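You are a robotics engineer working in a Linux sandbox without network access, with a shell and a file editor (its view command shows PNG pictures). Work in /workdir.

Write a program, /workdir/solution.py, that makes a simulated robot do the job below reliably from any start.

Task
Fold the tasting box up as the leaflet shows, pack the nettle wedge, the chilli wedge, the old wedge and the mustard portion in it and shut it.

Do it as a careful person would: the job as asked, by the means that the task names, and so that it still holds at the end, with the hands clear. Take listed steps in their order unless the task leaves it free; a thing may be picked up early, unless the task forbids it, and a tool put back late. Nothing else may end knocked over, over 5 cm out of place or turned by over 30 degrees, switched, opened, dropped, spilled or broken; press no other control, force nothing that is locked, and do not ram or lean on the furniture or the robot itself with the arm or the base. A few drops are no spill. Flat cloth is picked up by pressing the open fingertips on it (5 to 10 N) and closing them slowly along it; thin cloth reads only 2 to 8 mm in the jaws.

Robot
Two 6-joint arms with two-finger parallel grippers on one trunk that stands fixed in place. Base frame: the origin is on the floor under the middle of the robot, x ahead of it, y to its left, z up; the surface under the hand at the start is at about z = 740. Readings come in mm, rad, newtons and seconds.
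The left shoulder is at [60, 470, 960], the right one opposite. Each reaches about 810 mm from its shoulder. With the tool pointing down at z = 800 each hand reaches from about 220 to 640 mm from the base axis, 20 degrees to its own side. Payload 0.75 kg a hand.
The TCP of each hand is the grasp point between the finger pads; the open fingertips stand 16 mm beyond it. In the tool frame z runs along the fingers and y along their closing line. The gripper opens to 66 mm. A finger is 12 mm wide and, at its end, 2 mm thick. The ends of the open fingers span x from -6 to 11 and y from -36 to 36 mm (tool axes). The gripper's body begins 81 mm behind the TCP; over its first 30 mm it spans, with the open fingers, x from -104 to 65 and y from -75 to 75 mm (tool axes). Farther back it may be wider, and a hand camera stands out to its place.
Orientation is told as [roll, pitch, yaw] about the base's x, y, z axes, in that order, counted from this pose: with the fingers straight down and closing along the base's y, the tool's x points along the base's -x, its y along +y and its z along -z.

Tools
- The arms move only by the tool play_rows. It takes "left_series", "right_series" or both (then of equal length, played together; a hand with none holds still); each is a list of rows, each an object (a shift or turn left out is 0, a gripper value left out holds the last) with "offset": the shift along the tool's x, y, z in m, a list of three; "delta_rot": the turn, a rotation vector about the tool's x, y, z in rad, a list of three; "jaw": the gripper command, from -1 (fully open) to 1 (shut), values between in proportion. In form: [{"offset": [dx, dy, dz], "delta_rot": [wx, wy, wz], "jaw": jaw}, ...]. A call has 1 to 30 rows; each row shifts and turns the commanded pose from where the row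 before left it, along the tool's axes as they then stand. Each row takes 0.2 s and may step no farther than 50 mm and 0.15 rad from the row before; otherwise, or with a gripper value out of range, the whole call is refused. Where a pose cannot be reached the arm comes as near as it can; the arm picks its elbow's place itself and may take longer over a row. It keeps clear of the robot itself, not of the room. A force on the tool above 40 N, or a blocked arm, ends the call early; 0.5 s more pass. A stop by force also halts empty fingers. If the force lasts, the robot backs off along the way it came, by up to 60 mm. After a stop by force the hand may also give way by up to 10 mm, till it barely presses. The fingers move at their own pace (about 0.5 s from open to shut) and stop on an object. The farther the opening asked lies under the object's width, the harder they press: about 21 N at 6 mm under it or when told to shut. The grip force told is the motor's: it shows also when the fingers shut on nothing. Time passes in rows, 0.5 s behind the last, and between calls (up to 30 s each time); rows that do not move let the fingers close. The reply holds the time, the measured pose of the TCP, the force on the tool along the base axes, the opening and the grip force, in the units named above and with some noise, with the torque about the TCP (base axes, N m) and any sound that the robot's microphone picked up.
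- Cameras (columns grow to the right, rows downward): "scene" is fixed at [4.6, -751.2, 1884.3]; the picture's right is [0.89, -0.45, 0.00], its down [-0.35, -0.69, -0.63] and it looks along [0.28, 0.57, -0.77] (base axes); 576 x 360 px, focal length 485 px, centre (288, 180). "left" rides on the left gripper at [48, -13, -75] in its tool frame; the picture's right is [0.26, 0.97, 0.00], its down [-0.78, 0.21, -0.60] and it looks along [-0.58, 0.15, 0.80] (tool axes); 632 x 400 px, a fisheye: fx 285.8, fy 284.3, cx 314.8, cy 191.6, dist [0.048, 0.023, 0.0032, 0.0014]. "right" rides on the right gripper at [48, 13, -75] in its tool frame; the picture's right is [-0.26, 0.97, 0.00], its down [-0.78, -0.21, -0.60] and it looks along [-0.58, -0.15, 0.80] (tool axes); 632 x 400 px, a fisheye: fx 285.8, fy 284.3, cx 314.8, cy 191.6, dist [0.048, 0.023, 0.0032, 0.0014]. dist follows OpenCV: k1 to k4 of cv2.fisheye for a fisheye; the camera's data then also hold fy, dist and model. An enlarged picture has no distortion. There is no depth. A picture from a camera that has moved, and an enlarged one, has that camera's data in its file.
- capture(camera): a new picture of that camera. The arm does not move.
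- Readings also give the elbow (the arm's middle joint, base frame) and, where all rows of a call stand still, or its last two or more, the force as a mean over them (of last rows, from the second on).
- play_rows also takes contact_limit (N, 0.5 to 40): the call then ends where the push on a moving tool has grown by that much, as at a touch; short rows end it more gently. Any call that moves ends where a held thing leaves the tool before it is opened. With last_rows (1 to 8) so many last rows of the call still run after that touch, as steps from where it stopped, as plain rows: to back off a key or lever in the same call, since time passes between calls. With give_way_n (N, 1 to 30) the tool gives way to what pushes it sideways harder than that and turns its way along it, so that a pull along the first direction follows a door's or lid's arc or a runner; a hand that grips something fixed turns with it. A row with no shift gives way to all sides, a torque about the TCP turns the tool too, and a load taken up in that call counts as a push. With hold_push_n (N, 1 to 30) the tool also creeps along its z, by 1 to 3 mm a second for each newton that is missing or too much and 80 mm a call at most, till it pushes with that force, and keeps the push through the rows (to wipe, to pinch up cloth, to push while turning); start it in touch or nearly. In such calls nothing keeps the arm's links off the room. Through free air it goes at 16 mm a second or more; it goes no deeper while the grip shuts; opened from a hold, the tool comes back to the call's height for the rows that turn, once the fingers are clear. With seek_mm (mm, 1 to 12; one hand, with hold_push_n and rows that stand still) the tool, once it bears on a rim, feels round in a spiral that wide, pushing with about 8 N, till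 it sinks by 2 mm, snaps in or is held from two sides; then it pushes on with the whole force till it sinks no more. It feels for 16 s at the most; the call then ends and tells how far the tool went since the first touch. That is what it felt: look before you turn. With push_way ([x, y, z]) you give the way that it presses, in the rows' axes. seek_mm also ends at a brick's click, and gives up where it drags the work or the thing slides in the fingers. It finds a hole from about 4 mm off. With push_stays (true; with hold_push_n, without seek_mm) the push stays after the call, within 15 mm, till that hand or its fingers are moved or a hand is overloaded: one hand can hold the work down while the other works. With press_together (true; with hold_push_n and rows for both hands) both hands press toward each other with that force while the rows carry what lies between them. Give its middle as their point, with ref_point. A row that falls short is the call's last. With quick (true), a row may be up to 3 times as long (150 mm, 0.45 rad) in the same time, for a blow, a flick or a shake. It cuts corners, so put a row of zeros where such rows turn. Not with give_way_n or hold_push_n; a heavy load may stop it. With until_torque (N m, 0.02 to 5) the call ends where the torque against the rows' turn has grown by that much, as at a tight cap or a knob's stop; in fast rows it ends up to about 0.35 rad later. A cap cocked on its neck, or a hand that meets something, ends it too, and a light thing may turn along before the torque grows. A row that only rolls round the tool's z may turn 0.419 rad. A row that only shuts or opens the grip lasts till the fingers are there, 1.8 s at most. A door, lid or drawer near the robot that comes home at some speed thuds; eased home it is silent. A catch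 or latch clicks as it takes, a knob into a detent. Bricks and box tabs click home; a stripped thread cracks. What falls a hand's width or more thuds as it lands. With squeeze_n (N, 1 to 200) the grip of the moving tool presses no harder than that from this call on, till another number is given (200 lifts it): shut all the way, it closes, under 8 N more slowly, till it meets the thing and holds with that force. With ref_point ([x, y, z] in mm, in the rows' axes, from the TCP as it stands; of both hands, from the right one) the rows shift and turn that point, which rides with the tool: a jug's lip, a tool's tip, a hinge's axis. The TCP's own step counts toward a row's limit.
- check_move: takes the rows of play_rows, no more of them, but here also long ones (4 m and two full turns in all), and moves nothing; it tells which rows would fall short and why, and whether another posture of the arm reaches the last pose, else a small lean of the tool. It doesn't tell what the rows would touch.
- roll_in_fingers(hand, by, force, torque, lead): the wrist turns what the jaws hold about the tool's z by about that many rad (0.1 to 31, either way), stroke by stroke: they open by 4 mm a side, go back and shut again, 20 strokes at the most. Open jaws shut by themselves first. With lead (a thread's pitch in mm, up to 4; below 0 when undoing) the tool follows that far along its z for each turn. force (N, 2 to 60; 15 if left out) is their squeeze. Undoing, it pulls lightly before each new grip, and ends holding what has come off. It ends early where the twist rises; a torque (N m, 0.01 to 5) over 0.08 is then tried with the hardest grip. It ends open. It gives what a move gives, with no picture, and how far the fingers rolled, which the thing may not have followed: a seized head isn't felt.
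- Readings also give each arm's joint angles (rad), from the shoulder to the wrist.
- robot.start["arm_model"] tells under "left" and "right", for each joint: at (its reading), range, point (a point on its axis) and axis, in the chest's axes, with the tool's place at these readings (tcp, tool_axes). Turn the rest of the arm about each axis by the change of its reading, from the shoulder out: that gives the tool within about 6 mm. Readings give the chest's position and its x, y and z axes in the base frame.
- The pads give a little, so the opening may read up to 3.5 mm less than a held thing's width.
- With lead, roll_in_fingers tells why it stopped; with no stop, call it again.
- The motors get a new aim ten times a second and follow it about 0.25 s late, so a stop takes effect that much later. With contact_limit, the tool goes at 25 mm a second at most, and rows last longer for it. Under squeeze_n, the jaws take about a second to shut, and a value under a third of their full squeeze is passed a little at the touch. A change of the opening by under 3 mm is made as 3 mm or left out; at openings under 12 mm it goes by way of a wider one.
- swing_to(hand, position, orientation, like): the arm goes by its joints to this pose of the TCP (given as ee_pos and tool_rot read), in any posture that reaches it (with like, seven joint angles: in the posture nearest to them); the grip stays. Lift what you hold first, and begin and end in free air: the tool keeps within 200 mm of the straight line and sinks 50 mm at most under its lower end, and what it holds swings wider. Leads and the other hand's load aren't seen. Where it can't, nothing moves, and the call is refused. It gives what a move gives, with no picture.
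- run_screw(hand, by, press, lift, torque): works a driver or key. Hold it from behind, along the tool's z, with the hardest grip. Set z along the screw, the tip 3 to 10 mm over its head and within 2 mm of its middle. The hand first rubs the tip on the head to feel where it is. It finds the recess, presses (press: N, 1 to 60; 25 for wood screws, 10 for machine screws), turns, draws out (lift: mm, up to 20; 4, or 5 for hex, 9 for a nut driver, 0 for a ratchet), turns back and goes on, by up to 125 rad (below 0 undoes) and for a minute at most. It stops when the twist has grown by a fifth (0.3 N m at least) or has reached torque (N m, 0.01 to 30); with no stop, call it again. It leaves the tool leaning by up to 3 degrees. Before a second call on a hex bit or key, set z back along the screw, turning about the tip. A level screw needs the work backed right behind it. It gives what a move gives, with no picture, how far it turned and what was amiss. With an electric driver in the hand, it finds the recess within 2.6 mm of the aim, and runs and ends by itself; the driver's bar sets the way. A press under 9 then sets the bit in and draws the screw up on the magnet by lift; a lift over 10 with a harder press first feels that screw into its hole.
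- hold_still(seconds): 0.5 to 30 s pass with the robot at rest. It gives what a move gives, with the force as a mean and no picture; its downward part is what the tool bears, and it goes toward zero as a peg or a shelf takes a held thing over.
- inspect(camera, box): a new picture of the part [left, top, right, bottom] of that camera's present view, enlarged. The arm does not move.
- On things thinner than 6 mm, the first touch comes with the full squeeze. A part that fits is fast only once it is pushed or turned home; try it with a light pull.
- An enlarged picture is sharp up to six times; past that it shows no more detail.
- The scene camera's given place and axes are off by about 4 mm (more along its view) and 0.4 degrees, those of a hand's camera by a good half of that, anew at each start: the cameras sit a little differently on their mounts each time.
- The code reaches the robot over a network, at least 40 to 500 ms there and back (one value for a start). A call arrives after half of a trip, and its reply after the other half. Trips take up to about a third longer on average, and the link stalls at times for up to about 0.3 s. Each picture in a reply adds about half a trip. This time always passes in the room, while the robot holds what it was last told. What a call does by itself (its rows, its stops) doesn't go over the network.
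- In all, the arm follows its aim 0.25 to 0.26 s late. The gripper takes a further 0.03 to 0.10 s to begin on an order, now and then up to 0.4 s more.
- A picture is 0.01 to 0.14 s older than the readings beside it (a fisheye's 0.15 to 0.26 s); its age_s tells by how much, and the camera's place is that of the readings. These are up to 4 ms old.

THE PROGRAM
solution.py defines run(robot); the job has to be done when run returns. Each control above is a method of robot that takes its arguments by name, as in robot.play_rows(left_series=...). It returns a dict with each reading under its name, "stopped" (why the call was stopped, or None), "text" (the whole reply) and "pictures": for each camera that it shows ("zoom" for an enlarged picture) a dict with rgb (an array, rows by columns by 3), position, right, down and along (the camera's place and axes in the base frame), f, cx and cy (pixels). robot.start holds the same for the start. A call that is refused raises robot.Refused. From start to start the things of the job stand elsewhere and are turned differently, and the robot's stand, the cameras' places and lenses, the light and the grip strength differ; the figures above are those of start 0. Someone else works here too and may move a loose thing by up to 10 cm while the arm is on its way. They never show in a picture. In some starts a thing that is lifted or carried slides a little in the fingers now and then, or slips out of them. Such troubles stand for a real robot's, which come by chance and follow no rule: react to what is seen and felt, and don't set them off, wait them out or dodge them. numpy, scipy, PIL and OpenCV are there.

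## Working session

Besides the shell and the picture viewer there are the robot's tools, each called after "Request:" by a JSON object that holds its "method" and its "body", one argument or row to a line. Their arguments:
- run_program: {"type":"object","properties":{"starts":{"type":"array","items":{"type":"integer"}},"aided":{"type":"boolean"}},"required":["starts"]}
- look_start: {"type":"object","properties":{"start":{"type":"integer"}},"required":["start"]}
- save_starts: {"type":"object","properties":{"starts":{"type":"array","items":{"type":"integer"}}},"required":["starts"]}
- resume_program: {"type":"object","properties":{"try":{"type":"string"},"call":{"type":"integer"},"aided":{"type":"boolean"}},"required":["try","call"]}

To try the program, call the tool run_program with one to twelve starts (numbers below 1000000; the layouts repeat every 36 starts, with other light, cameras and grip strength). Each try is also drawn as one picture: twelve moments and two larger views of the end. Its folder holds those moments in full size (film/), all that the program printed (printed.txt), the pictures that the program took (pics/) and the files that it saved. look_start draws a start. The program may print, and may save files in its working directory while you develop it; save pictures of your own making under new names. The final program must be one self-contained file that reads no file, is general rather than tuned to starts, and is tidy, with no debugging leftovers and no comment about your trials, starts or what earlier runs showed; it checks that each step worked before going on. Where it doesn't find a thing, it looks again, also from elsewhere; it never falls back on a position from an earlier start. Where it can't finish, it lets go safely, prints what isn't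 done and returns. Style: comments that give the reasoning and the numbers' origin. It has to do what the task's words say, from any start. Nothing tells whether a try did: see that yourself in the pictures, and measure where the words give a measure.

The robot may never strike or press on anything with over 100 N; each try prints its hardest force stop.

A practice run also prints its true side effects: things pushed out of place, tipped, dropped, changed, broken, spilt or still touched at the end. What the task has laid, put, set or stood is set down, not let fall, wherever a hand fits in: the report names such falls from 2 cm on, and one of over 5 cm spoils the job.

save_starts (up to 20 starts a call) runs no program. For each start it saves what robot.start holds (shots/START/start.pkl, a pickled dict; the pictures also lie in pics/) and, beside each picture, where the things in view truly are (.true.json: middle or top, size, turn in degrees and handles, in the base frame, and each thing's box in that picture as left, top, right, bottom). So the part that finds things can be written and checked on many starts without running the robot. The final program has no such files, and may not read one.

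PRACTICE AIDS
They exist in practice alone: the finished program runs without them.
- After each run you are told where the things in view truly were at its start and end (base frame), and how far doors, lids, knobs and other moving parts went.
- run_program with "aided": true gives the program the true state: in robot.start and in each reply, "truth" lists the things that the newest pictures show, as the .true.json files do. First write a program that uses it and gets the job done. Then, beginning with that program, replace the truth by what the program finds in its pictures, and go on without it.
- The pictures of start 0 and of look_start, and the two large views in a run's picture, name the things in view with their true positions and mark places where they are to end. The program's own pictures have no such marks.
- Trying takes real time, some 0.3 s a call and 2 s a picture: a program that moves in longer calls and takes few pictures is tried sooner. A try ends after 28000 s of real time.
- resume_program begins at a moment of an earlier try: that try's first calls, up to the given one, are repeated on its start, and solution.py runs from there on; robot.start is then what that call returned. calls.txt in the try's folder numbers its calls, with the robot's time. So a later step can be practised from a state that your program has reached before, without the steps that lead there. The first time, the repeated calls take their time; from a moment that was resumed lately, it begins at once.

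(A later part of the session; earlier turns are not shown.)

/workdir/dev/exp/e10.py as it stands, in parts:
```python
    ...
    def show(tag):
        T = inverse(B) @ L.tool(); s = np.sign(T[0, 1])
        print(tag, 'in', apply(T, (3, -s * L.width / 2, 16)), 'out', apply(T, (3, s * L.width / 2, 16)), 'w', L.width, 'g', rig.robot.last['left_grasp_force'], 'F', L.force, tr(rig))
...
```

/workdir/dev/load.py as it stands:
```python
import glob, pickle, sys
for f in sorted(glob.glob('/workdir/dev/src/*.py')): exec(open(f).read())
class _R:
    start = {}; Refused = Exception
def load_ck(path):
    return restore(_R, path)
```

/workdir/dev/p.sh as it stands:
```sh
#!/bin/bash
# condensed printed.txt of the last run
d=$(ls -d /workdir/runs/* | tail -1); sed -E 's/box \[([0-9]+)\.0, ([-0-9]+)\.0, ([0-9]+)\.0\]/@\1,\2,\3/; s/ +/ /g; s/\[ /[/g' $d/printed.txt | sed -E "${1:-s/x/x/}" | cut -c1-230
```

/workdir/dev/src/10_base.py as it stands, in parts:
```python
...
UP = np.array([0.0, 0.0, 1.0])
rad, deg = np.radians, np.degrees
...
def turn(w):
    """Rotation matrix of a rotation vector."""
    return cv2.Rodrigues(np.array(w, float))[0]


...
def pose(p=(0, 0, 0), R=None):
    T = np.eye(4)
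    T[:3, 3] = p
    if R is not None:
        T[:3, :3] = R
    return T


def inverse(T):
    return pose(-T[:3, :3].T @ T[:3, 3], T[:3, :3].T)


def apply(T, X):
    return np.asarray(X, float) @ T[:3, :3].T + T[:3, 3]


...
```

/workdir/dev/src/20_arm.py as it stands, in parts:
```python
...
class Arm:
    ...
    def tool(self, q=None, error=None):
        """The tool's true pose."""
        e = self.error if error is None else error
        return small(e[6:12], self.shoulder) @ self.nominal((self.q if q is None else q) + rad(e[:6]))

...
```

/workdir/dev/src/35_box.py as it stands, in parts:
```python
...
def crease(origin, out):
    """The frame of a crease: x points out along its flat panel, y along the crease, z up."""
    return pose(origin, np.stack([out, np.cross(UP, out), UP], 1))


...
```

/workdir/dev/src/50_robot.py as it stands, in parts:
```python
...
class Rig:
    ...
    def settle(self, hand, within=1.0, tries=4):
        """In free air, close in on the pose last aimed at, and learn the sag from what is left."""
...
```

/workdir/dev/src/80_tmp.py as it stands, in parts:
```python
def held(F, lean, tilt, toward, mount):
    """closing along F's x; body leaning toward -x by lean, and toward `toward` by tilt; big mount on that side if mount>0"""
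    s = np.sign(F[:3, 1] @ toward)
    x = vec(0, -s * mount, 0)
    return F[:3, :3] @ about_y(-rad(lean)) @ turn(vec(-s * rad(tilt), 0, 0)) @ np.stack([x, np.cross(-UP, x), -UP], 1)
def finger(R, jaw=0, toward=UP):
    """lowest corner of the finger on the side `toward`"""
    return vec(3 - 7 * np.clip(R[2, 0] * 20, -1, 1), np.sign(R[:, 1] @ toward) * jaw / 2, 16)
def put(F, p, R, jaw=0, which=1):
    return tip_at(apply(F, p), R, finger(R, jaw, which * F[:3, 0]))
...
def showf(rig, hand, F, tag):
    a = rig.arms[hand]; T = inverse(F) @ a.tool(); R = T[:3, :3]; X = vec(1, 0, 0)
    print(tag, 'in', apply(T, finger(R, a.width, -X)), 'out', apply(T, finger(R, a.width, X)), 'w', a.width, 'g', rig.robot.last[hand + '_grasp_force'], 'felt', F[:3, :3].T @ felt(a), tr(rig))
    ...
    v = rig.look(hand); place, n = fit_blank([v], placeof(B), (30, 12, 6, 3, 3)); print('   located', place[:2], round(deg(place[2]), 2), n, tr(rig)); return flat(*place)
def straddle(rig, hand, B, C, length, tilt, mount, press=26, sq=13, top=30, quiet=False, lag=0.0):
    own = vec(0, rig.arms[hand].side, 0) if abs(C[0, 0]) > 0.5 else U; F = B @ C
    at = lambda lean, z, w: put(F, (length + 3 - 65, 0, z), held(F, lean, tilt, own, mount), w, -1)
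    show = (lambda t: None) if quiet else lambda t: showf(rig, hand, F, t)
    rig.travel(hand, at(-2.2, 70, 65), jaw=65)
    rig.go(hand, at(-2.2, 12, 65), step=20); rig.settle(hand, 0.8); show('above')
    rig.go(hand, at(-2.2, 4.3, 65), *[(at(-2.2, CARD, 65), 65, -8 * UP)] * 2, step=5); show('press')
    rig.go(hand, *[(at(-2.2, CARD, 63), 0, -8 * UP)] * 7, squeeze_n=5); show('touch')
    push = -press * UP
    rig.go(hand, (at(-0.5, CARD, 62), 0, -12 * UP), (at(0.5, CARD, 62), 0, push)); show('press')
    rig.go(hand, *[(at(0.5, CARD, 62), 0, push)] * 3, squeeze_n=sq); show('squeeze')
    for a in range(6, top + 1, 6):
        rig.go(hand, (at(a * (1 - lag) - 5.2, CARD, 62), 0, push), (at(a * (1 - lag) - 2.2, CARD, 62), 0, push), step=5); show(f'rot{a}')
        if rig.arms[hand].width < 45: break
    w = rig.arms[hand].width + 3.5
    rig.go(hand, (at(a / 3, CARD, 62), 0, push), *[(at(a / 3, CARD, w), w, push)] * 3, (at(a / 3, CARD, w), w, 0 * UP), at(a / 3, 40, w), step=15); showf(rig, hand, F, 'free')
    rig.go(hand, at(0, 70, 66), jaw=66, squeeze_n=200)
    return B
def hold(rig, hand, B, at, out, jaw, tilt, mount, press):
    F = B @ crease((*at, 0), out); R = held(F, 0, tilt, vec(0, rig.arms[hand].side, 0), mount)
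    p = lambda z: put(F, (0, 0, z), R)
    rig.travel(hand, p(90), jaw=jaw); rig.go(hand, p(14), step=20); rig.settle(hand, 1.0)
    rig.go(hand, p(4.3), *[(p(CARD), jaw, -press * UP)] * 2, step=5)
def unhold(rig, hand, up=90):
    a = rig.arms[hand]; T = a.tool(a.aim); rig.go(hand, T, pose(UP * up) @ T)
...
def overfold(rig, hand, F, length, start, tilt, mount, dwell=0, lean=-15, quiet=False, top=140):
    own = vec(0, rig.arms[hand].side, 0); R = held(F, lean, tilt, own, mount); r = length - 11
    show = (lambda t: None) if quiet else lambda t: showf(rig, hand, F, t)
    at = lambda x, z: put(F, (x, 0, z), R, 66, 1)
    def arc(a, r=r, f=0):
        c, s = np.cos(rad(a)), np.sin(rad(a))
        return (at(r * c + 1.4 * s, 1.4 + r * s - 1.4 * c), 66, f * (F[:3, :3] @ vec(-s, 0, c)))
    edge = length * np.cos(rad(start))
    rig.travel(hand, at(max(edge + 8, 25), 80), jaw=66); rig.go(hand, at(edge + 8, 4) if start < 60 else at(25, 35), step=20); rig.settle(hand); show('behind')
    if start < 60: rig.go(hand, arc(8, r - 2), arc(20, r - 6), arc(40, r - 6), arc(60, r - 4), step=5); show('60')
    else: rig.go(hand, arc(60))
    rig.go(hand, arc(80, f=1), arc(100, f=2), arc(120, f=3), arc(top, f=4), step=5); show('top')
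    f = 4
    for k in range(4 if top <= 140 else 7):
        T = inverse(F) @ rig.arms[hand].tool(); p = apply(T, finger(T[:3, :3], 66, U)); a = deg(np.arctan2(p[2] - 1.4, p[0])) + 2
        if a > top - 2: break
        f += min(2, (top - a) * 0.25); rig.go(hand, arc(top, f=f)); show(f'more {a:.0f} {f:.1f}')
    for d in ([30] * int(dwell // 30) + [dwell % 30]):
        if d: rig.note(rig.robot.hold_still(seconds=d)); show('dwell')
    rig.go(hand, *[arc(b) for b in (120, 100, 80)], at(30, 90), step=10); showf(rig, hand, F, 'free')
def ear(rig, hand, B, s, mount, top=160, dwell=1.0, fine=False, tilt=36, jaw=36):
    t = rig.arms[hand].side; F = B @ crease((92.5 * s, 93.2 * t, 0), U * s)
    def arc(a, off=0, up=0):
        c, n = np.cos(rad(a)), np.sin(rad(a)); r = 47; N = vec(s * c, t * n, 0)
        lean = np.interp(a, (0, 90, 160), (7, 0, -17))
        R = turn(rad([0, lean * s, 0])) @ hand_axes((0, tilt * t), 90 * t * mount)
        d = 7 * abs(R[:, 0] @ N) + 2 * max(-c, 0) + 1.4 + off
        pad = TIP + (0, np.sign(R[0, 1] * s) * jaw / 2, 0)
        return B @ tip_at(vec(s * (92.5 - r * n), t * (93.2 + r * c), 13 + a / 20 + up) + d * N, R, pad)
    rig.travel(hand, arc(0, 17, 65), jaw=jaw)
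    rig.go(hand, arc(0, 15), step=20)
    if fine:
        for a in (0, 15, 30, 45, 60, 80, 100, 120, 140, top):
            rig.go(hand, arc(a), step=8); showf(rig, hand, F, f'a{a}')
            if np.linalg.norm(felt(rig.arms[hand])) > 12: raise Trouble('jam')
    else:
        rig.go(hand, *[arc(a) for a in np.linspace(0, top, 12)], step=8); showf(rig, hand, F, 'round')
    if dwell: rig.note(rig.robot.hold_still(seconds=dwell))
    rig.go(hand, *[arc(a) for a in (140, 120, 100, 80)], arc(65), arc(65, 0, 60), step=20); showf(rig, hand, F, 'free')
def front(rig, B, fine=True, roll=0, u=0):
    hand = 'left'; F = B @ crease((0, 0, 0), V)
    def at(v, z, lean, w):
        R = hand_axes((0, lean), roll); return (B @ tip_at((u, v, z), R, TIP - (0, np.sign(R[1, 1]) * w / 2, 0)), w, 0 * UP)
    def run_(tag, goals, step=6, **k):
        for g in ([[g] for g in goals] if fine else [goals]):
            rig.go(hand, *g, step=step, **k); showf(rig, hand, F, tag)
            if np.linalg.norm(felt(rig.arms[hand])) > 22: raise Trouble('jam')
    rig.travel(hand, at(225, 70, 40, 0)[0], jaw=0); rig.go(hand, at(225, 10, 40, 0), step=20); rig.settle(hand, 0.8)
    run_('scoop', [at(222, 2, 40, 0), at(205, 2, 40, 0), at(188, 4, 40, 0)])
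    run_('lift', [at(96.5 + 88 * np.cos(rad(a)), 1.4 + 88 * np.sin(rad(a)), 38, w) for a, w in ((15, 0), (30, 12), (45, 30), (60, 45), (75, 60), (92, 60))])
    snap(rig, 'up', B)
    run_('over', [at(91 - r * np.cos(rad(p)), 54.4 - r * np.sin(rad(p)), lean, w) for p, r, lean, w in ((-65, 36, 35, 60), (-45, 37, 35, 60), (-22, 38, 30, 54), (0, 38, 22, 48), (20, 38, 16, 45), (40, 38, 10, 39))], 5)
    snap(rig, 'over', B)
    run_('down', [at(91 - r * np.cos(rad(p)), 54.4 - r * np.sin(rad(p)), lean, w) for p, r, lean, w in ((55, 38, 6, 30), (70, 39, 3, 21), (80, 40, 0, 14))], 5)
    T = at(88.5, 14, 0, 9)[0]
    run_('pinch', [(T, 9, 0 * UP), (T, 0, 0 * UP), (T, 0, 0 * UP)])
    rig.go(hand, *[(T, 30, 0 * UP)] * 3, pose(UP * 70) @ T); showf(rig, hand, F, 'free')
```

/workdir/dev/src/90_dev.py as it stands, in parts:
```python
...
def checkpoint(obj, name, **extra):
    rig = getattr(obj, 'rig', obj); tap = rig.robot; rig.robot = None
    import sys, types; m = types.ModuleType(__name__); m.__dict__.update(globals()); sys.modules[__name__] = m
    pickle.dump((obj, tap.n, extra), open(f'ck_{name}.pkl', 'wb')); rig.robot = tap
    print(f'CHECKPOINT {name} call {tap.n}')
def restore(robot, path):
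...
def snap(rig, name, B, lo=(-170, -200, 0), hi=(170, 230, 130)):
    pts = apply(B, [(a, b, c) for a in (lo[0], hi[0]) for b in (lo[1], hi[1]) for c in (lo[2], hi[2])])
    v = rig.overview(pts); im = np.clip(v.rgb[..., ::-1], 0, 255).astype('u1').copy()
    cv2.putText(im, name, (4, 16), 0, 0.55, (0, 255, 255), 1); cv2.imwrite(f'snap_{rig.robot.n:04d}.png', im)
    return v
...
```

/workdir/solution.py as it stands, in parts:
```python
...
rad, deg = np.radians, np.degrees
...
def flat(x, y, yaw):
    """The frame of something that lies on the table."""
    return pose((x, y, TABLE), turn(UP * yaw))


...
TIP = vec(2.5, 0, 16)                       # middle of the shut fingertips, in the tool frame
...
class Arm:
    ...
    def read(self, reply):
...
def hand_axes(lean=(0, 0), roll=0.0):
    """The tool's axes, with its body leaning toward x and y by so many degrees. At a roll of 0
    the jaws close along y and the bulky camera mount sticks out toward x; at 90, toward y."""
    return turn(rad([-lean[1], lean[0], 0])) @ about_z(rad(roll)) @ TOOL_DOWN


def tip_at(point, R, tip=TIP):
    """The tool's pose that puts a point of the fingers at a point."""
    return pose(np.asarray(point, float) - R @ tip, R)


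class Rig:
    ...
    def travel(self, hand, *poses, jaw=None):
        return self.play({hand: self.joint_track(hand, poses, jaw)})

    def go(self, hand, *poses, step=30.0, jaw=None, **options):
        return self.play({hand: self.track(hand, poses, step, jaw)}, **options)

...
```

```bash
cd /workdir/dev
cat >> src/80_tmp.py <<'EOF'
def nudge(rig, hand, B, s, v=45):
    t = rig.arms[hand].side; R = hand_axes((5 * s, 30 * t), -90 * t); pad = TIP + (0, np.sign(R[0, 1] * s) * 33, 0)
    at = lambda x, z: B @ tip_at((s * (93 + x), v * t, z), R, pad)
    rig.travel(hand, at(22, 85), jaw=66); rig.go(hand, at(22, 38), step=20); rig.go(hand, at(-3, 38), at(-3, 38), step=6)
    showf(rig, hand, B, 'nudge'); rig.go(hand, at(15, 38), at(15, 85), step=20); showf(rig, hand, B, 'free')
EOF
python3 - <<'EOF'
s=open('src/80_tmp.py').read()
s=s.replace("run_('scoop', [at(222, 2, 40, 0), at(205, 2, 40, 0), at(188, 4, 40, 0)])","run_('scoop', [at(215, 1, 40, 0), at(201, 1, 40, 0)])")
s=s.replace("at(96.5 + 88 * np.cos(rad(a)), 1.4 + 88 * np.sin(rad(a)), 38, w) for a, w in ((15, 0), (30, 12), (45, 30), (60, 45), (75, 60), (92, 60))","at(96.5 + r * np.cos(rad(a)), 1.4 + r * np.sin(rad(a)), 38, w) for a, r, w in ((12, 104, 0), (30, 100, 12), (45, 94, 30), (60, 88, 45), (75, 88, 60), (92, 88, 60))")
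open('src/80_tmp.py','w').write(s)
EOF
cat > exp/e20.py <<'EOF'
def run(robot):
    rig, ex = restore(robot, '/workdir/runs/044_start33/ck_edge.pkl'); B = flat(419.5, 52.5, rad(-1))
    nudge(rig, 'left', B, 1); nudge(rig, 'left', B, -1)
    checkpoint(rig, 'edge', B=B)
    front(rig, B)
    snap(rig, 'front', B)
    checkpoint(rig, 'front', B=B)
EOF
cat >> src/90_dev.py <<'EOF'
import traceback, sys
def guarded(f):
    def g(robot):
        try: f(robot)
        except Exception as e: print('EXC', repr(e), [(x.name, x.lineno) for x in traceback.extract_tb(sys.exc_info()[2])][1:])
    return g
EOF
cat > build.sh <<'EOF'
#!/bin/bash
cd /workdir; cat dev/src/*.py $1 > solution.py; echo 'run = quiet(run)' >> solution.py; python3 -m py_compile solution.py
EOF
cat >> src/90_dev.py <<'EOF'
def quiet(f):
    """prints go to log.txt, so that the tool's reply stays short"""
    def g(robot):
        out = sys.stdout; sys.stdout = open('log.txt', 'w', buffering=1)
        try: guarded(f)(robot)
        finally: sys.stdout = out
        print(open('log.txt').read()[-200:].split('\n', 1)[-1])
    return g
EOF
sed -i 's#\$d/printed.txt#$d/log.txt#' p.sh
cd ..; python3 dev/dry.py dev/exp/e20.py 2>&1 | tail -5; dev/build.sh dev/exp/e20.py
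```

```text
left [-47.  20.  66. -64.  21. -43.] [-10.  50. 115.   3.  63.  92.]
```

Request:
{"method": "resume_program", "body": {
  "try": "044_start33",
  "call": 273,
  "aided": true
}}

```text
start 33: the program ran to its end; ended at 496 s after 25 calls; force stops 0; side effects: wj box is still touched; wj box front is still touched; wj box inner is still touched; picture: runs/046_start33/film.png
truly, at the start (base frame, mm): tasting box middle [382.0, 36.0, 741.0], turned 179.0 degrees; nettle wedge middle [610.0, 443.0, 752.0], turned -72.0 degrees; tasting box inside top [381.0, 34.0, 743.0], turned 179.0 degrees; chilli wedge middle [277.0, 322.0, 752.0], turned -84.0 degrees; old wedge middle [648.0, -295.0, 752.0], turned 108.0 degrees; mustard portion middle [619.0, -426.0, 752.0], turned 146.0 degrees; tasting box wall top middle [385.0, 189.0, 741.0], turned to -0.0 degrees (shut 90.0, open 0.0); tasting box inner wall middle [386.0, 218.0, 741.0], turned to -0.0 degrees (shut 90.0, open 0.0); tasting box front wall middle [385.0, 159.0, 741.0], turned to -0.0 degrees (shut 90.0, open 0.0); tasting box right front ear middle [267.0, 161.0, 741.0], turned to -0.0 degrees (shut 90.0, open 0.0); tasting box left front ear middle [503.0, 156.0, 741.0], turned to -0.0 degrees (shut 90.0, open 0.0); tasting box right side middle [263.0, 39.0, 741.0], turned to 0.0 degrees (shut 90.0, open 0.0); tasting box left side middle [500.0, 33.0, 741.0], turned to 0.0 degrees (shut 90.0, open 0.0); tasting box right back ear middle [261.0, -84.0, 741.0], turned to 0.0 degrees (shut 90.0, open 0.0); tasting box back wall middle [378.0, -87.0, 741.0], turned to -0.0 degrees (shut 90.0, open 0.0); tasting box right lid wing middle [268.0, -206.0, 741.0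], turned to 0.0 degrees (shut 90.0, open 0.0)
truly, at the end (base frame, mm): tasting box middle [419.0, 49.0, 741.0], turned 179.0 degrees; nettle wedge middle [610.0, 443.0, 752.0], turned -72.0 degrees; tasting box inside top [419.0, 47.0, 743.0], turned 179.0 degrees; chilli wedge middle [277.0, 322.0, 752.0], turned -84.0 degrees; old wedge middle [648.0, -295.0, 752.0], turned 108.0 degrees; mustard portion middle [619.0, -426.0, 752.0], turned 146.0 degrees; tasting box wall top middle [420.0, 143.0, 798.0], turned to 30.3 degrees (shut 90.0, open 0.0); tasting box inner wall middle [420.0, 116.0, 793.0], turned to 74.0 degrees (shut 90.0, open 0.0); tasting box front wall middle [420.0, 145.0, 768.0], turned to 91.4 degrees (shut 90.0, open 0.0); tasting box left front ear middle [486.0, 136.0, 771.0], turned to 101.2 degrees (shut 90.0, open 0.0); tasting box right front ear middle [354.0, 139.0, 772.0], turned to 98.9 degrees (shut 90.0, open 0.0); tasting box back wall middle [417.0, -74.0, 741.0], turned to 0.0 degrees (shut 90.0, open 0.0); tasting box left back ear middle [483.0, -47.0, 771.0], turned to 85.3 degrees (shut 90.0, open 0.0); tasting box right back ear middle [351.0, -46.0, 772.0], turned to 84.1 degrees (shut 90.0, open 0.0); tasting box left side middle [513.0, 48.0, 768.0], turned to 83.3 degrees (shut 90.0, open 0.0); tasting box right side middle [324.0, 51.0, 768.0], turned to 82.5 degrees (shut 90.0, open 0.0)
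truly, parts that move: tasting box wall top turns from 90 (shut) to 0 (open) degrees: -0 at the start, -0 to 48.1 on the way, 30.3 at the end; tasting box inner wall turns from 90 (shut) to 0 (open) degrees: -0 at the start, -0 to 74 on the way, 74 at the end; tasting box front wall turns from 90 (shut) to 0 (open) degrees: -0 at the start, -0.1 to 92.4 on the way, 91.4 at the end; tasting box right front ear turns from 90 (shut) to 0 (open) degrees: -0 at the start, -0 to 106 on the way, 98.9 at the end; tasting box left front ear turns from 90 (shut) to 0 (open) degrees: -0 at the start, -0 to 109.6 on the way, 101.2 at the end; tasting box right side turns from 90 (shut) to 0 (open) degrees: 0 at the start, 0 to 89.7 on the way, 82.5 at the end; tasting box left side turns from 90 (shut) to 0 (open) degrees: 0 at the start, 0 to 90.9 on the way, 83.3 at the end; tasting box right back ear turns from 90 (shut) to 0 (open) degrees: 0 at the start, 0 to 84.1 on the way, 84.1 at the end
EXC Trouble('jam') [('run', 954), ('front', 816), ('run_', 811)]
```

```bash
cd /workdir; dev/p.sh 's/ [nf]BE=[0-9?]+//g'
```

```text
nudge in [26.2 53.4 40.1] out [92. 52.1 34.8] w 66.0 g 0.1 felt [-1.6 0.9 0.7] @418,50,741 -1 t0 nS=75 fS=91 nFE=83 fFE=86 WT=1 IW=6
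free in [42.5 53.7 86.4] out [108.2 52.1 81.1] w 66.0 g 0.0 felt [0. -0.3 0. ] @418,50,741 -1 t0 nS=75 fS=83 nFE=83 fFE=86 WT=1 IW=6
nudge in [-93.2 48.6 33.5] out [-27.4 49.3 38.6] w 66.0 g 0.0 felt [-0.5 3.5 2.9] @418,50,741 -1 t0 nS=90 fS=83 nFE=83 fFE=86 WT=1 IW=6
free in [-108.2 49.2 80.4] out [-42.4 50.3 85.9] w 66.0 g 0.1 felt [-2.6 5.1 4.4] @418,50,741 -1 t0 nS=83 fS=83 nFE=83 fFE=86 WT=1 IW=6
CHECKPOINT edge call 281
scoop in [216.4 0.5 0.8] out [216.4 0.5 0.8] w 0.0 g 25.6 felt [-1.1 -0.6 -0.5] @418,50,741 -1 t0 nS=83 fS=83 nFE=83 fFE=86 WT=1 IW=6
scoop in [207.4 -3. 0.8] out [207.4 -3. 0.8] w 0.0 g 25.6 felt [-3.5 0.5 -0.8] @418,50,741 -1 t0 nS=83 fS=83 nFE=83 fFE=86 IW=6
lift in [204.1 -2.2 21.6] out [204.1 -2.2 21.6] w 0.0 g 25.4 felt [-1.9 2.2 2.3] @418,50,741 -1 t0 nS=83 fS=83 nFE=83 fFE=86 FW=6 WT=5 IW=11
lift in [190.7 -3.1 49.6] out [199.8 -2.9 42.6] w 11.5 g 0.1 felt [-3.4 1.1 1.1] @418,49,741 -1 t0 nS=83 fS=83 nFE=83 fFE=86 FW=16 WT=12 IW=18
lift in [171.2 -2.9 68.1] out [194.2 -2.7 50.1] w 29.2 g 0.0 felt [-5.6 -1.3 -3.3] @418,49,741 -1 t0 nS=83 fS=83 nFE=83 fFE=86 FW=23 WT=22 IW=23
lift in [147. -3.4 78.8] out [182.5 -3.3 51. ] w 45.1 g 0.1 felt [-3.7 0.6 -2.2] @418,49,741 -1 t0 nS=83 fS=83 nFE=83 fFE=86 FW=42 WT=22 IW=21
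lift in [123.6 -2.9 88.8] out [170.6 -2.9 51.8] w 59.8 g 0.1 felt [-2.8 0.3 -3.1] @418,49,741 -1 t0 nS=82 fS=83 nFE=84 fFE=86 FW=62 WT=17 IW=17
lift in [96.6 -1.8 88.9] out [143.6 -1.6 52. ] w 59.8 g 0.1 felt [-1. 0.9 0.4] @418,49,741 -1 t0 nS=82 fS=83 nFE=88 fFE=88 FW=82 WT=15 IW=14
over in [80.1 -2.8 87.1] out [128.9 -2.5 52.5] w 59.8 g 0.1 felt [-2.3 0.2 -0.8] @418,49,741 -1 t0 nS=82 fS=83 nFE=92 fFE=92 FW=91 WT=17 IW=16
over in [70.2 -2.6 80.7] out [119.2 -2.6 46.5] w 59.8 g 0.1 felt [-3.9 -0.9 -2.2] @418,49,741 -1 t0 nS=82 fS=83 nFE=106 fFE=108 FW=92 WT=26 IW=21
over in [60.1 -3.2 70.1] out [106.5 -3. 43.1] w 53.6 g 0.0 felt [-2.5 0.4 -2. ] @418,49,741 -1 t0 nS=81 fS=83 nFE=106 fFE=110 FW=92 WT=48 IW=22
over in [56.5 -4. 60.1] out [100.3 -3.8 41.9] w 47.4 g 0.0 felt [-3.5 -0.6 -6.2] @418,49,741 -1 t0 nS=82 fS=83 nFE=103 fFE=106 FW=92 WT=46 IW=42
over in [57. -4.4 55.6] out [98.8 -4.3 42.6] w 43.7 g 0.1 felt [-7.4 -5.3 -16.5] @419,49,741 -1 t0 nS=82 fS=83 nFE=101 fFE=104 FW=92 WT=39 IW=57
over in [58.7 -4. 52. ] out [97. -4. 44.] w 39.1 g 0.6 felt [-8.4 -7.9 -24.1] @419,49,741 -1 t0 nS=82 fS=83 nFE=99 fFE=101 FW=91 WT=30 IW=74
EXC Trouble('jam') [('run', 954), ('front', 816), ('run_', 811)]
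```

```bash
cd /workdir/dev
python3 - <<'EOF'
s=open('src/80_tmp.py').read()
a=s.index("    f = 4\n"); b=s.index("    rig.go(hand, *[arc(b) for b in (120")
s=s[:a]+'''    f = 4; since = None
    for k in range(40):
        T = inverse(F) @ rig.arms[hand].tool(); p = apply(T, finger(T[:3, :3], 66, U)); a = deg(np.arctan2(p[2] - 1.4, p[0])) + 2
        now = rig.robot.last.get('time_s', k)
        if since is None and a > top - 1.5: since = now; f *= 0.75
        if since is not None and now - since > dwell: break
        f = np.clip(f + np.clip((top - a) * 0.4, -3, 2), 0, 20); rig.go(hand, arc(top, f=f)); show(f'more {now:.0f} {a:.0f} {f:.1f}')
'''+s[b:]
s=s.replace("def ear(rig, hand, B, s, mount, top=160,","def ear(rig, hand, B, s, mount, start=0, top=160,")
s=s.replace("rig.travel(hand, arc(0, 17, 65), jaw=jaw)\n    rig.go(hand, arc(0, 15), step=20)","rig.travel(hand, arc(start, 17, 65), jaw=jaw)\n    rig.go(hand, arc(start, 15), step=20)").replace("np.linspace(0, top, 12)","np.linspace(start, top, 14)").replace("tilt=36, jaw=36","tilt=36, jaw=50")
open('src/80_tmp.py','w').write(s)
EOF
cat > exp/e21.py <<'EOF'
def run(robot):
    rig, ex = restore(robot, '/workdir/runs/045_start33/ck_up.pkl'); B = flat(419.5, 51.5, rad(-1)); rig.mute = True
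    away = lambda u: B @ put(crease((u, 170, 0), U), (0, 0, 110), held(crease((0, 0, 0), U), 0, 40, V, -1))
    rig.travel('left', away(-100))
    overfold(rig, 'left', B @ crease((-91.5, 43, 0), -U), 53.5, 83, 42, -1, dwell=10, lean=-10, top=153)
    rig.travel('left', away(-100)); rig.mute = False
    unhold(rig, 'right')
    rig.travel('right', pose((0, -180, 0)) @ rig.arms['right'].tool(rig.arms['right'].aim))
    hold(rig, 'left', B, (0, 50), U, 60, 22, 1, 20)
    checkpoint(rig, 'over', B=B)
    ear(rig, 'right', B, -1, -1, -25); ear(rig, 'right', B, 1, -1, -35)
    unhold(rig, 'left'); rig.travel('left', away(0))
    hold(rig, 'right', B, (0, -35), U, 50, 22, 1, 22)
    ear(rig, 'left', B, -1, -1, -25, 150); ear(rig, 'left', B, 1, -1, -35, 150)
    nudge(rig, 'left', B, 1); nudge(rig, 'left', B, -1)
    snap(rig, 'ears', B)
    checkpoint(rig, 'ears', B=B)
    for top in (18, 18): straddle(rig, 'left', B, crease((0, 156.4, 0), V), 53, 0, 1, top=top, quiet=True, w0=60)
    checkpoint(rig, 'edge', B=B)
    front(rig, B)
    snap(rig, 'front', B)
    checkpoint(rig, 'front', B=B)
EOF
python3 - <<'EOF'
s=open('src/80_tmp.py').read()
a=s.index("def straddle("); b=s.index("def hold(")
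t=s[a:b].replace("lag=0.0):","lag=0.0, w0=65):").replace("length + 3 - 65","length + 3 - w0").replace(", 65)",", w0)").replace("jaw=65","jaw=w0").replace("), 65, -8","), w0, -8").replace("CARD, 63)","CARD, w0 - 2)").replace("CARD, 62)","CARD, w0 - 3)")
open('src/80_tmp.py','w').write(s[:a]+t+s[b:])
EOF
cd ..; python3 dev/dry.py dev/exp/e21.py 2>&1 | tail -8; dev/build.sh dev/exp/e21.py
```

```text
   !! call 244 {'r-q2': 10}
   !! call 245 {'r-q2': 12}
   !! call 257 {'l.rail-leaflet': 10}
left [ -47.    7.   66. -100.   21. -116.] [-10.  53. 134.   7.  64. 153.]
right [  30.   20.   48.   12.   18. -132.] [ 52.  63. 119.  93.  64. 135.]
```

Request:
{"method": "resume_program", "body": {
  "try": "045_start33",
  "call": 215,
  "aided": true
}}

```text
start 33: the program ran to its end; ended at 686 s after 121 calls; force stops 0; side effects: wj box is still touched; picture: runs/047_start33/film.png
truly, at the start (base frame, mm): tasting box middle [382.0, 36.0, 741.0], turned 179.0 degrees; nettle wedge middle [610.0, 443.0, 752.0], turned -72.0 degrees; tasting box inside top [381.0, 34.0, 743.0], turned 179.0 degrees; chilli wedge middle [277.0, 322.0, 752.0], turned -84.0 degrees; old wedge middle [648.0, -295.0, 752.0], turned 108.0 degrees; mustard portion middle [619.0, -426.0, 752.0], turned 146.0 degrees; tasting box wall top middle [385.0, 189.0, 741.0], turned to -0.0 degrees (shut 90.0, open 0.0); tasting box inner wall middle [386.0, 218.0, 741.0], turned to -0.0 degrees (shut 90.0, open 0.0); tasting box front wall middle [385.0, 159.0, 741.0], turned to -0.0 degrees (shut 90.0, open 0.0); tasting box right front ear middle [267.0, 161.0, 741.0], turned to -0.0 degrees (shut 90.0, open 0.0); tasting box left front ear middle [503.0, 156.0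, 741.0], turned to -0.0 degrees (shut 90.0, open 0.0); tasting box right side middle [263.0, 39.0, 741.0], turned to 0.0 degrees (shut 90.0, open 0.0); tasting box left side middle [500.0, 33.0, 741.0], turned to 0.0 degrees (shut 90.0, open 0.0); tasting box right back ear middle [261.0, -84.0, 741.0], turned to 0.0 degrees (shut 90.0, open 0.0); tasting box back wall middle [378.0, -87.0, 741.0], turned to -0.0 degrees (shut 90.0, open 0.0); tasting box right lid wing middle [268.0, -206.0, 741.0], turned to 0.0 degrees (shut 90.0, open 0.0)
truly, at the end (base frame, mm): tasting box middle [420.0, 51.0, 741.0], turned 179.0 degrees; nettle wedge middle [610.0, 443.0, 752.0], turned -72.0 degrees; tasting box inside top [420.0, 50.0, 743.0], turned 179.0 degrees; chilli wedge middle [277.0, 322.0, 752.0], turned -84.0 degrees; old wedge middle [648.0, -295.0, 752.0], turned 108.0 degrees; mustard portion middle [619.0, -426.0, 752.0], turned 146.0 degrees; tasting box left back ear middle [480.0, -44.0, 767.0], turned to 87.6 degrees (shut 90.0, open 0.0); tasting box right back ear middle [356.0, -46.0, 768.0], turned to 81.3 degrees (shut 90.0, open 0.0); tasting box back wall middle [418.0, -72.0, 741.0], turned to 0.0 degrees (shut 90.0, open 0.0); tasting box left front ear middle [483.0, 147.0, 767.0], turned to 82.8 degrees (shut 90.0, open 0.0); tasting box right front ear middle [359.0, 150.0, 768.0], turned to 81.3 degrees (shut 90.0, open 0.0); tasting box right side middle [328.0, 52.0, 768.0], turned to 90.6 degrees (shut 90.0, open 0.0); tasting box left side middle [510.0, 50.0, 768.0], turned to 91.5 degrees (shut 90.0, open 0.0); tasting box front wall middle [421.0, 175.0, 741.0], turned to -0.0 degrees (shut 90.0, open 0.0); tasting box wall top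 middle [422.0, 204.0, 742.0], turned to 0.7 degrees (shut 90.0, open 0.0); tasting box inner wall middle [422.0, 234.0, 742.0], turned to 0.9 degrees (shut 90.0, open 0.0)
truly, parts that move: tasting box wall top turns from 90 (shut) to 0 (open) degrees: -0 at the start, -0 to 10.2 on the way, 0.7 at the end; tasting box inner wall turns from 90 (shut) to 0 (open) degrees: -0 at the start, -0 to 10.4 on the way, 0.9 at the end; tasting box front wall turns from 90 (shut) to 0 (open) degrees: -0 at the start, -0.1 to -0 on the way, -0 at the end; tasting box right front ear turns from 90 (shut) to 0 (open) degrees: -0 at the start, -51.7 to 148.4 on the way, 81.3 at the end; tasting box left front ear turns from 90 (shut) to 0 (open) degrees: -0 at the start, -74.9 to 151.8 on the way, 82.8 at the end; tasting box right side turns from 90 (shut) to 0 (open) degrees: 0 at the start, 0 to 152.7 on the way, 90.6 at the end; tasting box left side turns from 90 (shut) to 0 (open) degrees: 0 at the start, 0 to 159.8 on the way, 91.5 at the end; tasting box right back ear turns from 90 (shut) to 0 (open) degrees: 0 at the start, -51.6 to 149.9 on the way, 81.3 at the end
free in [77.6  0.1 84.3] out [107.5  -0.   84.3] w 29.9 g 0.1 felt [0.8 1.1 0.4] box [420.0, 51.0, 741.0] -1 t0 nS=91 fS=92 nFE=81 fFE=83 nBE=81 fBE=88 WT=1 IW=1
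CHECKPOINT front call 336
```

```bash
cd /workdir; dev/p.sh '/^more/{s/ in \[[^]]*\]//; s/ w 66.*felt//; s/ fS.*//}; /^(scoop|lift|over|down|pinch)/s/ [nf]BE=[0-9?]+//g; s/ -1 t0//; /^(free|round|nudge)/s/ in .*felt//'
```

```text
behind in [-40.5 -0.8 46.7] out [24.4 -0.7 35.1] w 66.0 g 0.1 felt [-0.4 1.2 -1. ] @418,49,741 nS=83 fS=95 nFE=-1 fFE=-42 nBE=-1 fBE=-42
top in [-98.7 -0.1 38.1] out [-33.6 -0.5 26.9] w 66.0 g 0.6 felt [-12.4 12.6 -17.5] @418,49,741 nS=144 fS=95 nFE=-17 fFE=-42 nBE=-17 fBE=-42
more 478 145 6.0 out [-35. -0.2 25.1] [-9.1 7.5 -13.7] @418,49,741 nS=147
more 479 148 8.0 out [-35.6 -0.2 24.1] [-8.3 5.5 -13.3] @418,49,741 nS=148
more 480 149 9.4 out [-35.8 -0.2 23.8] [-8.4 4.8 -13.8] @418,49,741 nS=149
more 481 150 10.7 out [-36.1 -0.3 23.3] [-8.2 4.1 -13.8] @418,49,741 nS=150
more 482 151 11.6 out [-36.4 -0.6 22.9] [-8.2 3.7 -14. ] @418,49,741 nS=150
more 483 151 12.2 out [-36.7 -1. 22.5] [-8. 3.3 -13.8] @418,49,741 nS=151
more 484 152 9.5 out [-36.8 -0.9 22.4] [-6.4 2.9 -11.1] @418,49,741 nS=151
more 484 152 9.8 out [-36.8 -0.9 22.5] [-6.7 3. -11.5] @418,49,741 nS=151
more 485 152 10.1 out [-36.8 -0.9 22.5] [-6.8 3. -11.8] @418,49,741 nS=151
more 486 152 10.4 out [-36.8 -0.9 22.4] [-6.9 2.8 -12.1] @418,49,741 nS=151
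more 487 152 10.7 out [-36.8 -0.9 22.4] [-7.2 3. -12.5] @418,49,741 nS=151
more 488 152 11.0 out [-36.9 -1. 22.3] [-7.2 3. -12.5] @418,49,741 nS=152
more 489 152 11.2 out [-36.9 -0.9 22.1] [-7. 2.6 -12.2] @418,49,741 nS=152
more 490 153 11.4 out [-37. -1. 22.] [-6.9 2.5 -12.2] @418,49,741 nS=152
more 490 153 11.4 out [-37.1 -1. 21.9] [-6.6 2.1 -11.7] @418,49,741 nS=152
more 491 153 11.4 out [-37. -1.1 21.8] [-6.7 2.3 -11.8] @418,49,741 nS=152
more 492 153 11.3 out [-37.5 -1.4 21.2] [-5.8 1.4 -10.6] @418,49,741 nS=153
more 493 154 10.8 out [-37.1 -1.1 21.5] [-6. 1.8 -10.7] @418,49,741 nS=153
free [2.4 -3. 2.1] @418,49,741 nS=91 fS=95 nFE=-27 fFE=-42 nBE=-27 fBE=-42
CHECKPOINT over call 252
 !! call 255 {'r.fbase-near back ear': 12}
round [2.4 -0.9 -0.4] @419,51,741 nS=83 fS=95 nFE=-27 fFE=-42 nBE=146 fBE=-42
free [2.1 2.4 1.7] @418,51,741 nS=82 fS=95 nFE=-27 fFE=-42 nBE=81 fBE=-42?
 !! call 259 {'r-q2': 10}
 !! call 260 {'r-q2': 12, 'r.fbase-near back ear': 9, 'r.rail-near back ear': 7}
round [-1.3 -1.4 0.4] @419,51,741 nS=82 fS=86 nFE=-27 fFE=-42 nBE=81 fBE=160
 !! call 262 {'r.fbase-near back ear': 11}
free [-2.1 -2.5 2.1] @419,51,741 nS=82 fS=86 nFE=-27 fFE=-42 nBE=81 fBE=88
 !! call 267 {'r.fbase-far back ear': 11}
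round [-0.3 2. -2.1] @420,51,741 nS=85 fS=86 nFE=148 fFE=-42 nBE=81 fBE=88
free [-0.7 0.8 -1.3] @420,51,741 nS=85 fS=86 nFE=81 fFE=-42 nBE=81 fBE=88
 !! call 274 {'l.rail-leaflet': 10, 'r.fbase-far back ear': 11}
 !! call 275 {'r.fbase-far back ear': 11, 'l.fbase-near front ear': 7}
round [1. -1.1 -1.6] @420,51,741 nS=85 fS=86 nFE=81 fFE=151 nBE=81 fBE=88
 !! call 277 {'l.fbase-near front ear': 8, 'r.fbase-far back ear': 11}
free [1. -1.6 -1.9] @420,51,741 nS=85 fS=86 nFE=81 fFE=83 nBE=81 fBE=88
 !! call 278 {'r.fbase-far back ear': 11}
nudge [-0.4 -0.7 -1. ] @420,51,741 nS=85 fS=92 nFE=81 fFE=83 nBE=81 fBE=88
 !! call 281 {'r.fbase-far back ear': 12}
free [1.5 -1.8 -1.7] @420,51,741 nS=85 fS=92 nFE=81 fFE=83 nBE=81 fBE=88
nudge [0.7 1.3 -0.5] @420,51,741 nS=90 fS=92 nFE=81 fFE=83 nBE=81 fBE=88
free [-1. 2.3 0.7] @420,51,741 nS=91 fS=92 nFE=81 fFE=83 nBE=81 fBE=88
CHECKPOINT ears call 286
free [-0.4 1. 1. ] @420,51,741 nS=91 fS=92 nFE=81 fFE=83 nBE=81 fBE=88 WT=1
free [-0.6 1.1 0.9] @420,51,741 nS=91 fS=92 nFE=81 fFE=83 nBE=81 fBE=88 WT=1
CHECKPOINT edge call 309
scoop in [215.4 -0.9 1. ] out [215.4 -0.9 1. ] w 0.0 g 25.5 felt [0.8 1.8 1.5] @420,51,741 nS=91 fS=92 nFE=81 fFE=83 WT=1
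scoop in [212. -3.6 0.8] out [212. -3.6 0.8] w 0.0 g 25.4 felt [-7.6 -1.8 -3.8] @420,51,741 nS=91 fS=92 nFE=81 fFE=83 WT=1
lift in [197.1 1.2 21.6] out [197.1 1.2 21.6] w 0.0 g 25.7 felt [1.7 1.1 2.9] @420,51,741 nS=91 fS=92 nFE=81 fFE=83 WT=1 IW=1
lift in [183. -0.4 50.9] out [192.4 -0.4 43.5] w 12.0 g 0.0 felt [0.5 0.6 1.1] @420,51,741 nS=91 fS=92 nFE=81 fFE=83 WT=1 IW=1
lift in [163. 0.4 67.4] out [186.6 0.3 49. ] w 29.9 g 0.0 felt [0.5 0.7 1.1] @420,51,741 nS=91 fS=92 nFE=81 fFE=83 WT=1 IW=1
lift in [140. 1.1 77.6] out [175.6 1. 49.8] w 45.1 g 0.0 felt [0.3 -0. 0.1] @420,51,741 nS=91 fS=92 nFE=81 fFE=83 WT=1 IW=1
lift in [118.2 0.3 88. ] out [165.4 0.1 51. ] w 60.0 g 0.1 felt [0.6 0.4 -0.9] @420,51,741 nS=91 fS=92 nFE=81 fFE=83 WT=1 IW=1
lift in [92.8 0. 90. ] out [140.1 0.1 53.1] w 60.0 g 0.0 felt [0.4 0.3 -0.3] @420,51,741 nS=91 fS=92 nFE=81 fFE=83 WT=1 IW=1
over in [75.1 1. 88. ] out [124.1 0.9 53.3] w 60.0 g 0.0 felt [0.3 0.1 -0.5] @420,51,741 nS=91 fS=92 nFE=81 fFE=83 WT=1 IW=1
over in [63.5 0.9 80.5] out [112.6 0.8 46. ] w 60.0 g 0.0 felt [1.7 1.1 1.4] @420,51,741 nS=91 fS=92 nFE=81 fFE=83 WT=1 IW=1
over in [54.4 0.7 69.8] out [101.1 0.5 42.5] w 54.1 g 0.0 felt [1. 0.6 -0.1] @420,51,741 nS=91 fS=92 nFE=81 fFE=83 WT=1 IW=1
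over in [51.8 1.1 54.9] out [96.3 1.2 36.7] w 48.1 g 0.0 felt [0.8 0.3 0.2] @420,51,741 nS=91 fS=92 nFE=81 fFE=83 WT=1 IW=1
over in [54.3 0.5 41.7] out [97.6 0.5 29.2] w 45.1 g 0.2 felt [1.2 1.1 0.9] @420,51,741 nS=91 fS=92 nFE=81 fFE=83 WT=1 IW=1
over in [60.8 0. 30.1] out [99.3 0.2 23.1] w 39.1 g 0.0 felt [1.5 1.5 1.5] @420,51,741 nS=91 fS=92 nFE=81 fFE=83 WT=1 IW=1
down in [68.3 0.7 23.9] out [98. 0.8 20.6] w 29.9 g 0.1 felt [0.9 0.8 0.3] @420,51,741 nS=91 fS=92 nFE=81 fFE=83 WT=1 IW=1
down in [76.8 0.6 18.2] out [97.7 0.7 17.1] w 20.9 g 0.1 felt [0.5 0.2 -0.1] @420,51,741 nS=91 fS=92 nFE=81 fFE=83 WT=1 IW=1
down in [82.9 1. 16. ] out [96.9 1. 16. ] w 14.0 g 0.1 felt [0.5 0.2 -0.5] @420,51,741 nS=91 fS=92 nFE=81 fFE=83 WT=1 IW=1
pinch in [87.6 1.2 14. ] out [95.7 1.2 14. ] w 8.1 g 0.1 felt [1.3 1. 1.1] @420,51,741 nS=91 fS=92 nFE=81 fFE=83 WT=1 IW=1
pinch in [92.6 0.1 14.1] out [92.6 0.1 14.1] w 0.0 g 25.6 felt [1.1 1.5 1.1] @420,51,741 nS=91 fS=92 nFE=81 fFE=83 WT=1 IW=1
pinch in [92.7 0.2 14. ] out [92.7 0.2 14. ] w 0.0 g 26.0 felt [1. 1.4 1.1] @420,51,741 nS=91 fS=92 nFE=81 fFE=83 WT=1 IW=1
free [0.8 1.1 0.4] @420,51,741 nS=91 fS=92 nFE=81 fFE=83 nBE=81 fBE=88 WT=1 IW=1
CHECKPOINT front call 336
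```

```bash
cd /workdir/dev
cat >> src/80_tmp.py <<'EOF'
def edge_lift(rig, hand, F, length, top=45, push=6, roll=0, lean=4, follow=0.3, fine=True, jaw=66, tilt=(0, 0)):
    out = F[:3, 0]
    def at(a, off=0, f=0, down=0, up=0):
        c, s = np.cos(rad(a)), np.sin(rad(a))
        R = turn(F[:3, 1] * rad(lean - follow * a)) @ hand_axes(tilt, roll)
        T = put(F, ((length + off) * c + 1.4 * s, 0, 1.4 - 1.4 * c + (length + off) * s + up), R, jaw, 1)
        return (T, jaw, -f * (out * c + UP * s) - down * UP)
    show = lambda t: showf(rig, hand, F, t) if fine else None
    rig.travel(hand, at(0, 6, up=70)[0], jaw=jaw); rig.go(hand, at(0, 6, up=10), step=20); rig.settle(hand, 0.8)
    rig.go(hand, at(0, 5, up=1), at(0, 4, 0, 3), at(0, 0, 2, 3), at(0, 0, push + 2, 3), at(0, 0, push + 2, 3), step=5); show('push')
    for a in range(9, top + 1, 9):
        rig.go(hand, at(a - 4.5, 0, push), at(a, 0, push), step=6); show(f'a{a}')
    rig.go(hand, at(top - 10, 0, push / 2), at(top - 20, 8), step=12); showf(rig, hand, F, 'free')
EOF
python3 - <<'EOF'
s=open('src/80_tmp.py').read()
s=s.replace("rig.travel(hand, at(225, 70, 40, 0)[0], jaw=0); rig.go(hand, at(225, 10, 40, 0), step=20); rig.settle(hand, 0.8)","rig.go(hand, at(235, 50, 20, 66)); rig.travel(hand, at(230, 50, 40, 0)[0], jaw=0); rig.go(hand, at(222, 8, 40, 0), step=20)")
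s=s.replace("run_('scoop', [at(215, 1, 40, 0), at(201, 1, 40, 0)])","run_('scoop', [at(195, 8, 40, 0)])")
s=s.replace("((12, 104, 0), (30, 100, 12), (45, 94, 30), (60, 88, 45)","((15, 95, 0), (30, 92, 12), (45, 90, 30), (60, 88, 45)")
open('src/80_tmp.py','w').write(s)
EOF
cat > exp/e22.py <<'EOF'
def run(robot):
    rig, ex = restore(robot, '/workdir/runs/047_start33/ck_edge.pkl'); B = flat(421, 53, rad(-1)); rig.mute = True
    edge_lift(rig, 'left', B @ crease((0, 96.5, 0), V), 112.9)
    checkpoint(rig, 'edge', B=B)
    front(rig, B)
    snap(rig, 'front', B)
    checkpoint(rig, 'front', B=B)
EOF
cd ..; python3 dev/dry.py dev/exp/e22.py 2>&1 | tail -8; dev/build.sh dev/exp/e22.py
```

```text
left [-43.  25.  81. -64.  39. -45.] [ -9.  42. 115.  11.  67.  44.]
```

Request:
{"method": "resume_program", "body": {
  "try": "047_start33",
  "call": 309,
  "aided": true
}}

```text
start 33: the program ran to its end; ended at 692 s after 28 calls; force stops 0; side effects: wj box is still touched; wj box front is still touched; wj box inner is still touched; picture: runs/048_start33/film.png
truly, at the start (base frame, mm): tasting box middle [382.0, 36.0, 741.0], turned 179.0 degrees; nettle wedge middle [610.0, 443.0, 752.0], turned -72.0 degrees; tasting box inside top [381.0, 34.0, 743.0], turned 179.0 degrees; chilli wedge middle [277.0, 322.0, 752.0], turned -84.0 degrees; old wedge middle [648.0, -295.0, 752.0], turned 108.0 degrees; mustard portion middle [619.0, -426.0, 752.0], turned 146.0 degrees; tasting box wall top middle [385.0, 189.0, 741.0], turned to -0.0 degrees (shut 90.0, open 0.0); tasting box inner wall middle [386.0, 218.0, 741.0], turned to -0.0 degrees (shut 90.0, open 0.0); tasting box front wall middle [385.0, 159.0, 741.0], turned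 to -0.0 degrees (shut 90.0, open 0.0); tasting box right front ear middle [267.0, 161.0, 741.0], turned to -0.0 degrees (shut 90.0, open 0.0); tasting box left front ear middle [503.0, 156.0, 741.0], turned to -0.0 degrees (shut 90.0, open 0.0); tasting box right side middle [263.0, 39.0, 741.0], turned to 0.0 degrees (shut 90.0, open 0.0); tasting box left side middle [500.0, 33.0, 741.0], turned to 0.0 degrees (shut 90.0, open 0.0); tasting box right back ear middle [261.0, -84.0, 741.0], turned to 0.0 degrees (shut 90.0, open 0.0); tasting box back wall middle [378.0, -87.0, 741.0], turned to -0.0 degrees (shut 90.0, open 0.0); tasting box right lid wing middle [268.0, -206.0, 741.0], turned to 0.0 degrees (shut 90.0, open 0.0)
truly, at the end (base frame, mm): tasting box middle [421.0, 50.0, 741.0], turned 179.0 degrees; nettle wedge middle [610.0, 443.0, 752.0], turned -72.0 degrees; tasting box inside top [421.0, 48.0, 743.0], turned 179.0 degrees; chilli wedge middle [277.0, 322.0, 752.0], turned -84.0 degrees; old wedge middle [648.0, -295.0, 752.0], turned 108.0 degrees; mustard portion middle [619.0, -426.0, 752.0], turned 146.0 degrees; tasting box wall top middle [422.0, 143.0, 794.0], turned to 98.2 degrees (shut 90.0, open 0.0); tasting box inner wall middle [422.0, 122.0, 774.0], turned to 39.4 degrees (shut 90.0, open 0.0); tasting box front wall middle [422.0, 146.0, 768.0], turned to 90.5 degrees (shut 90.0, open 0.0); tasting box left front ear middle [484.0, 142.0, 768.0], turned to 90.4 degrees (shut 90.0, open 0.0); tasting box right front ear middle [360.0, 144.0, 768.0], turned to 90.4 degrees (shut 90.0, open 0.0); tasting box left back ear middle [481.0, -46.0, 768.0], turned to 87.6 degrees (shut 90.0, open 0.0); tasting box right back ear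 middle [357.0, -46.0, 768.0], turned to 81.3 degrees (shut 90.0, open 0.0); tasting box back wall middle [418.0, -73.0, 742.0], turned to 0.0 degrees (shut 90.0, open 0.0); tasting box right side middle [329.0, 52.0, 768.0], turned to 90.3 degrees (shut 90.0, open 0.0); tasting box left side middle [512.0, 48.0, 768.0], turned to 90.3 degrees (shut 90.0, open 0.0)
truly, parts that move: tasting box wall top turns from 90 (shut) to 0 (open) degrees: -0 at the start, -0 to 98.2 on the way, 98.2 at the end; tasting box inner wall turns from 90 (shut) to 0 (open) degrees: -0 at the start, -0 to 39.4 on the way, 39.4 at the end; tasting box front wall turns from 90 (shut) to 0 (open) degrees: -0 at the start, -0.1 to 90.7 on the way, 90.5 at the end; tasting box right front ear turns from 90 (shut) to 0 (open) degrees: -0 at the start, -51.7 to 148.4 on the way, 90.4 at the end; tasting box left front ear turns from 90 (shut) to 0 (open) degrees: -0 at the start, -42.1 to 151.8 on the way, 90.4 at the end; tasting box right side turns from 90 (shut) to 0 (open) degrees: 0 at the start, 0 to 152.7 on the way, 90.3 at the end; tasting box left side turns from 90 (shut) to 0 (open) degrees: 0 at the start, 0 to 95.4 on the way, 90.3 at the end; tasting box right back ear turns from 90 (shut) to 0 (open) degrees: 0 at the start, -51.6 to 149.9 on the way, 81.3 at the end
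```

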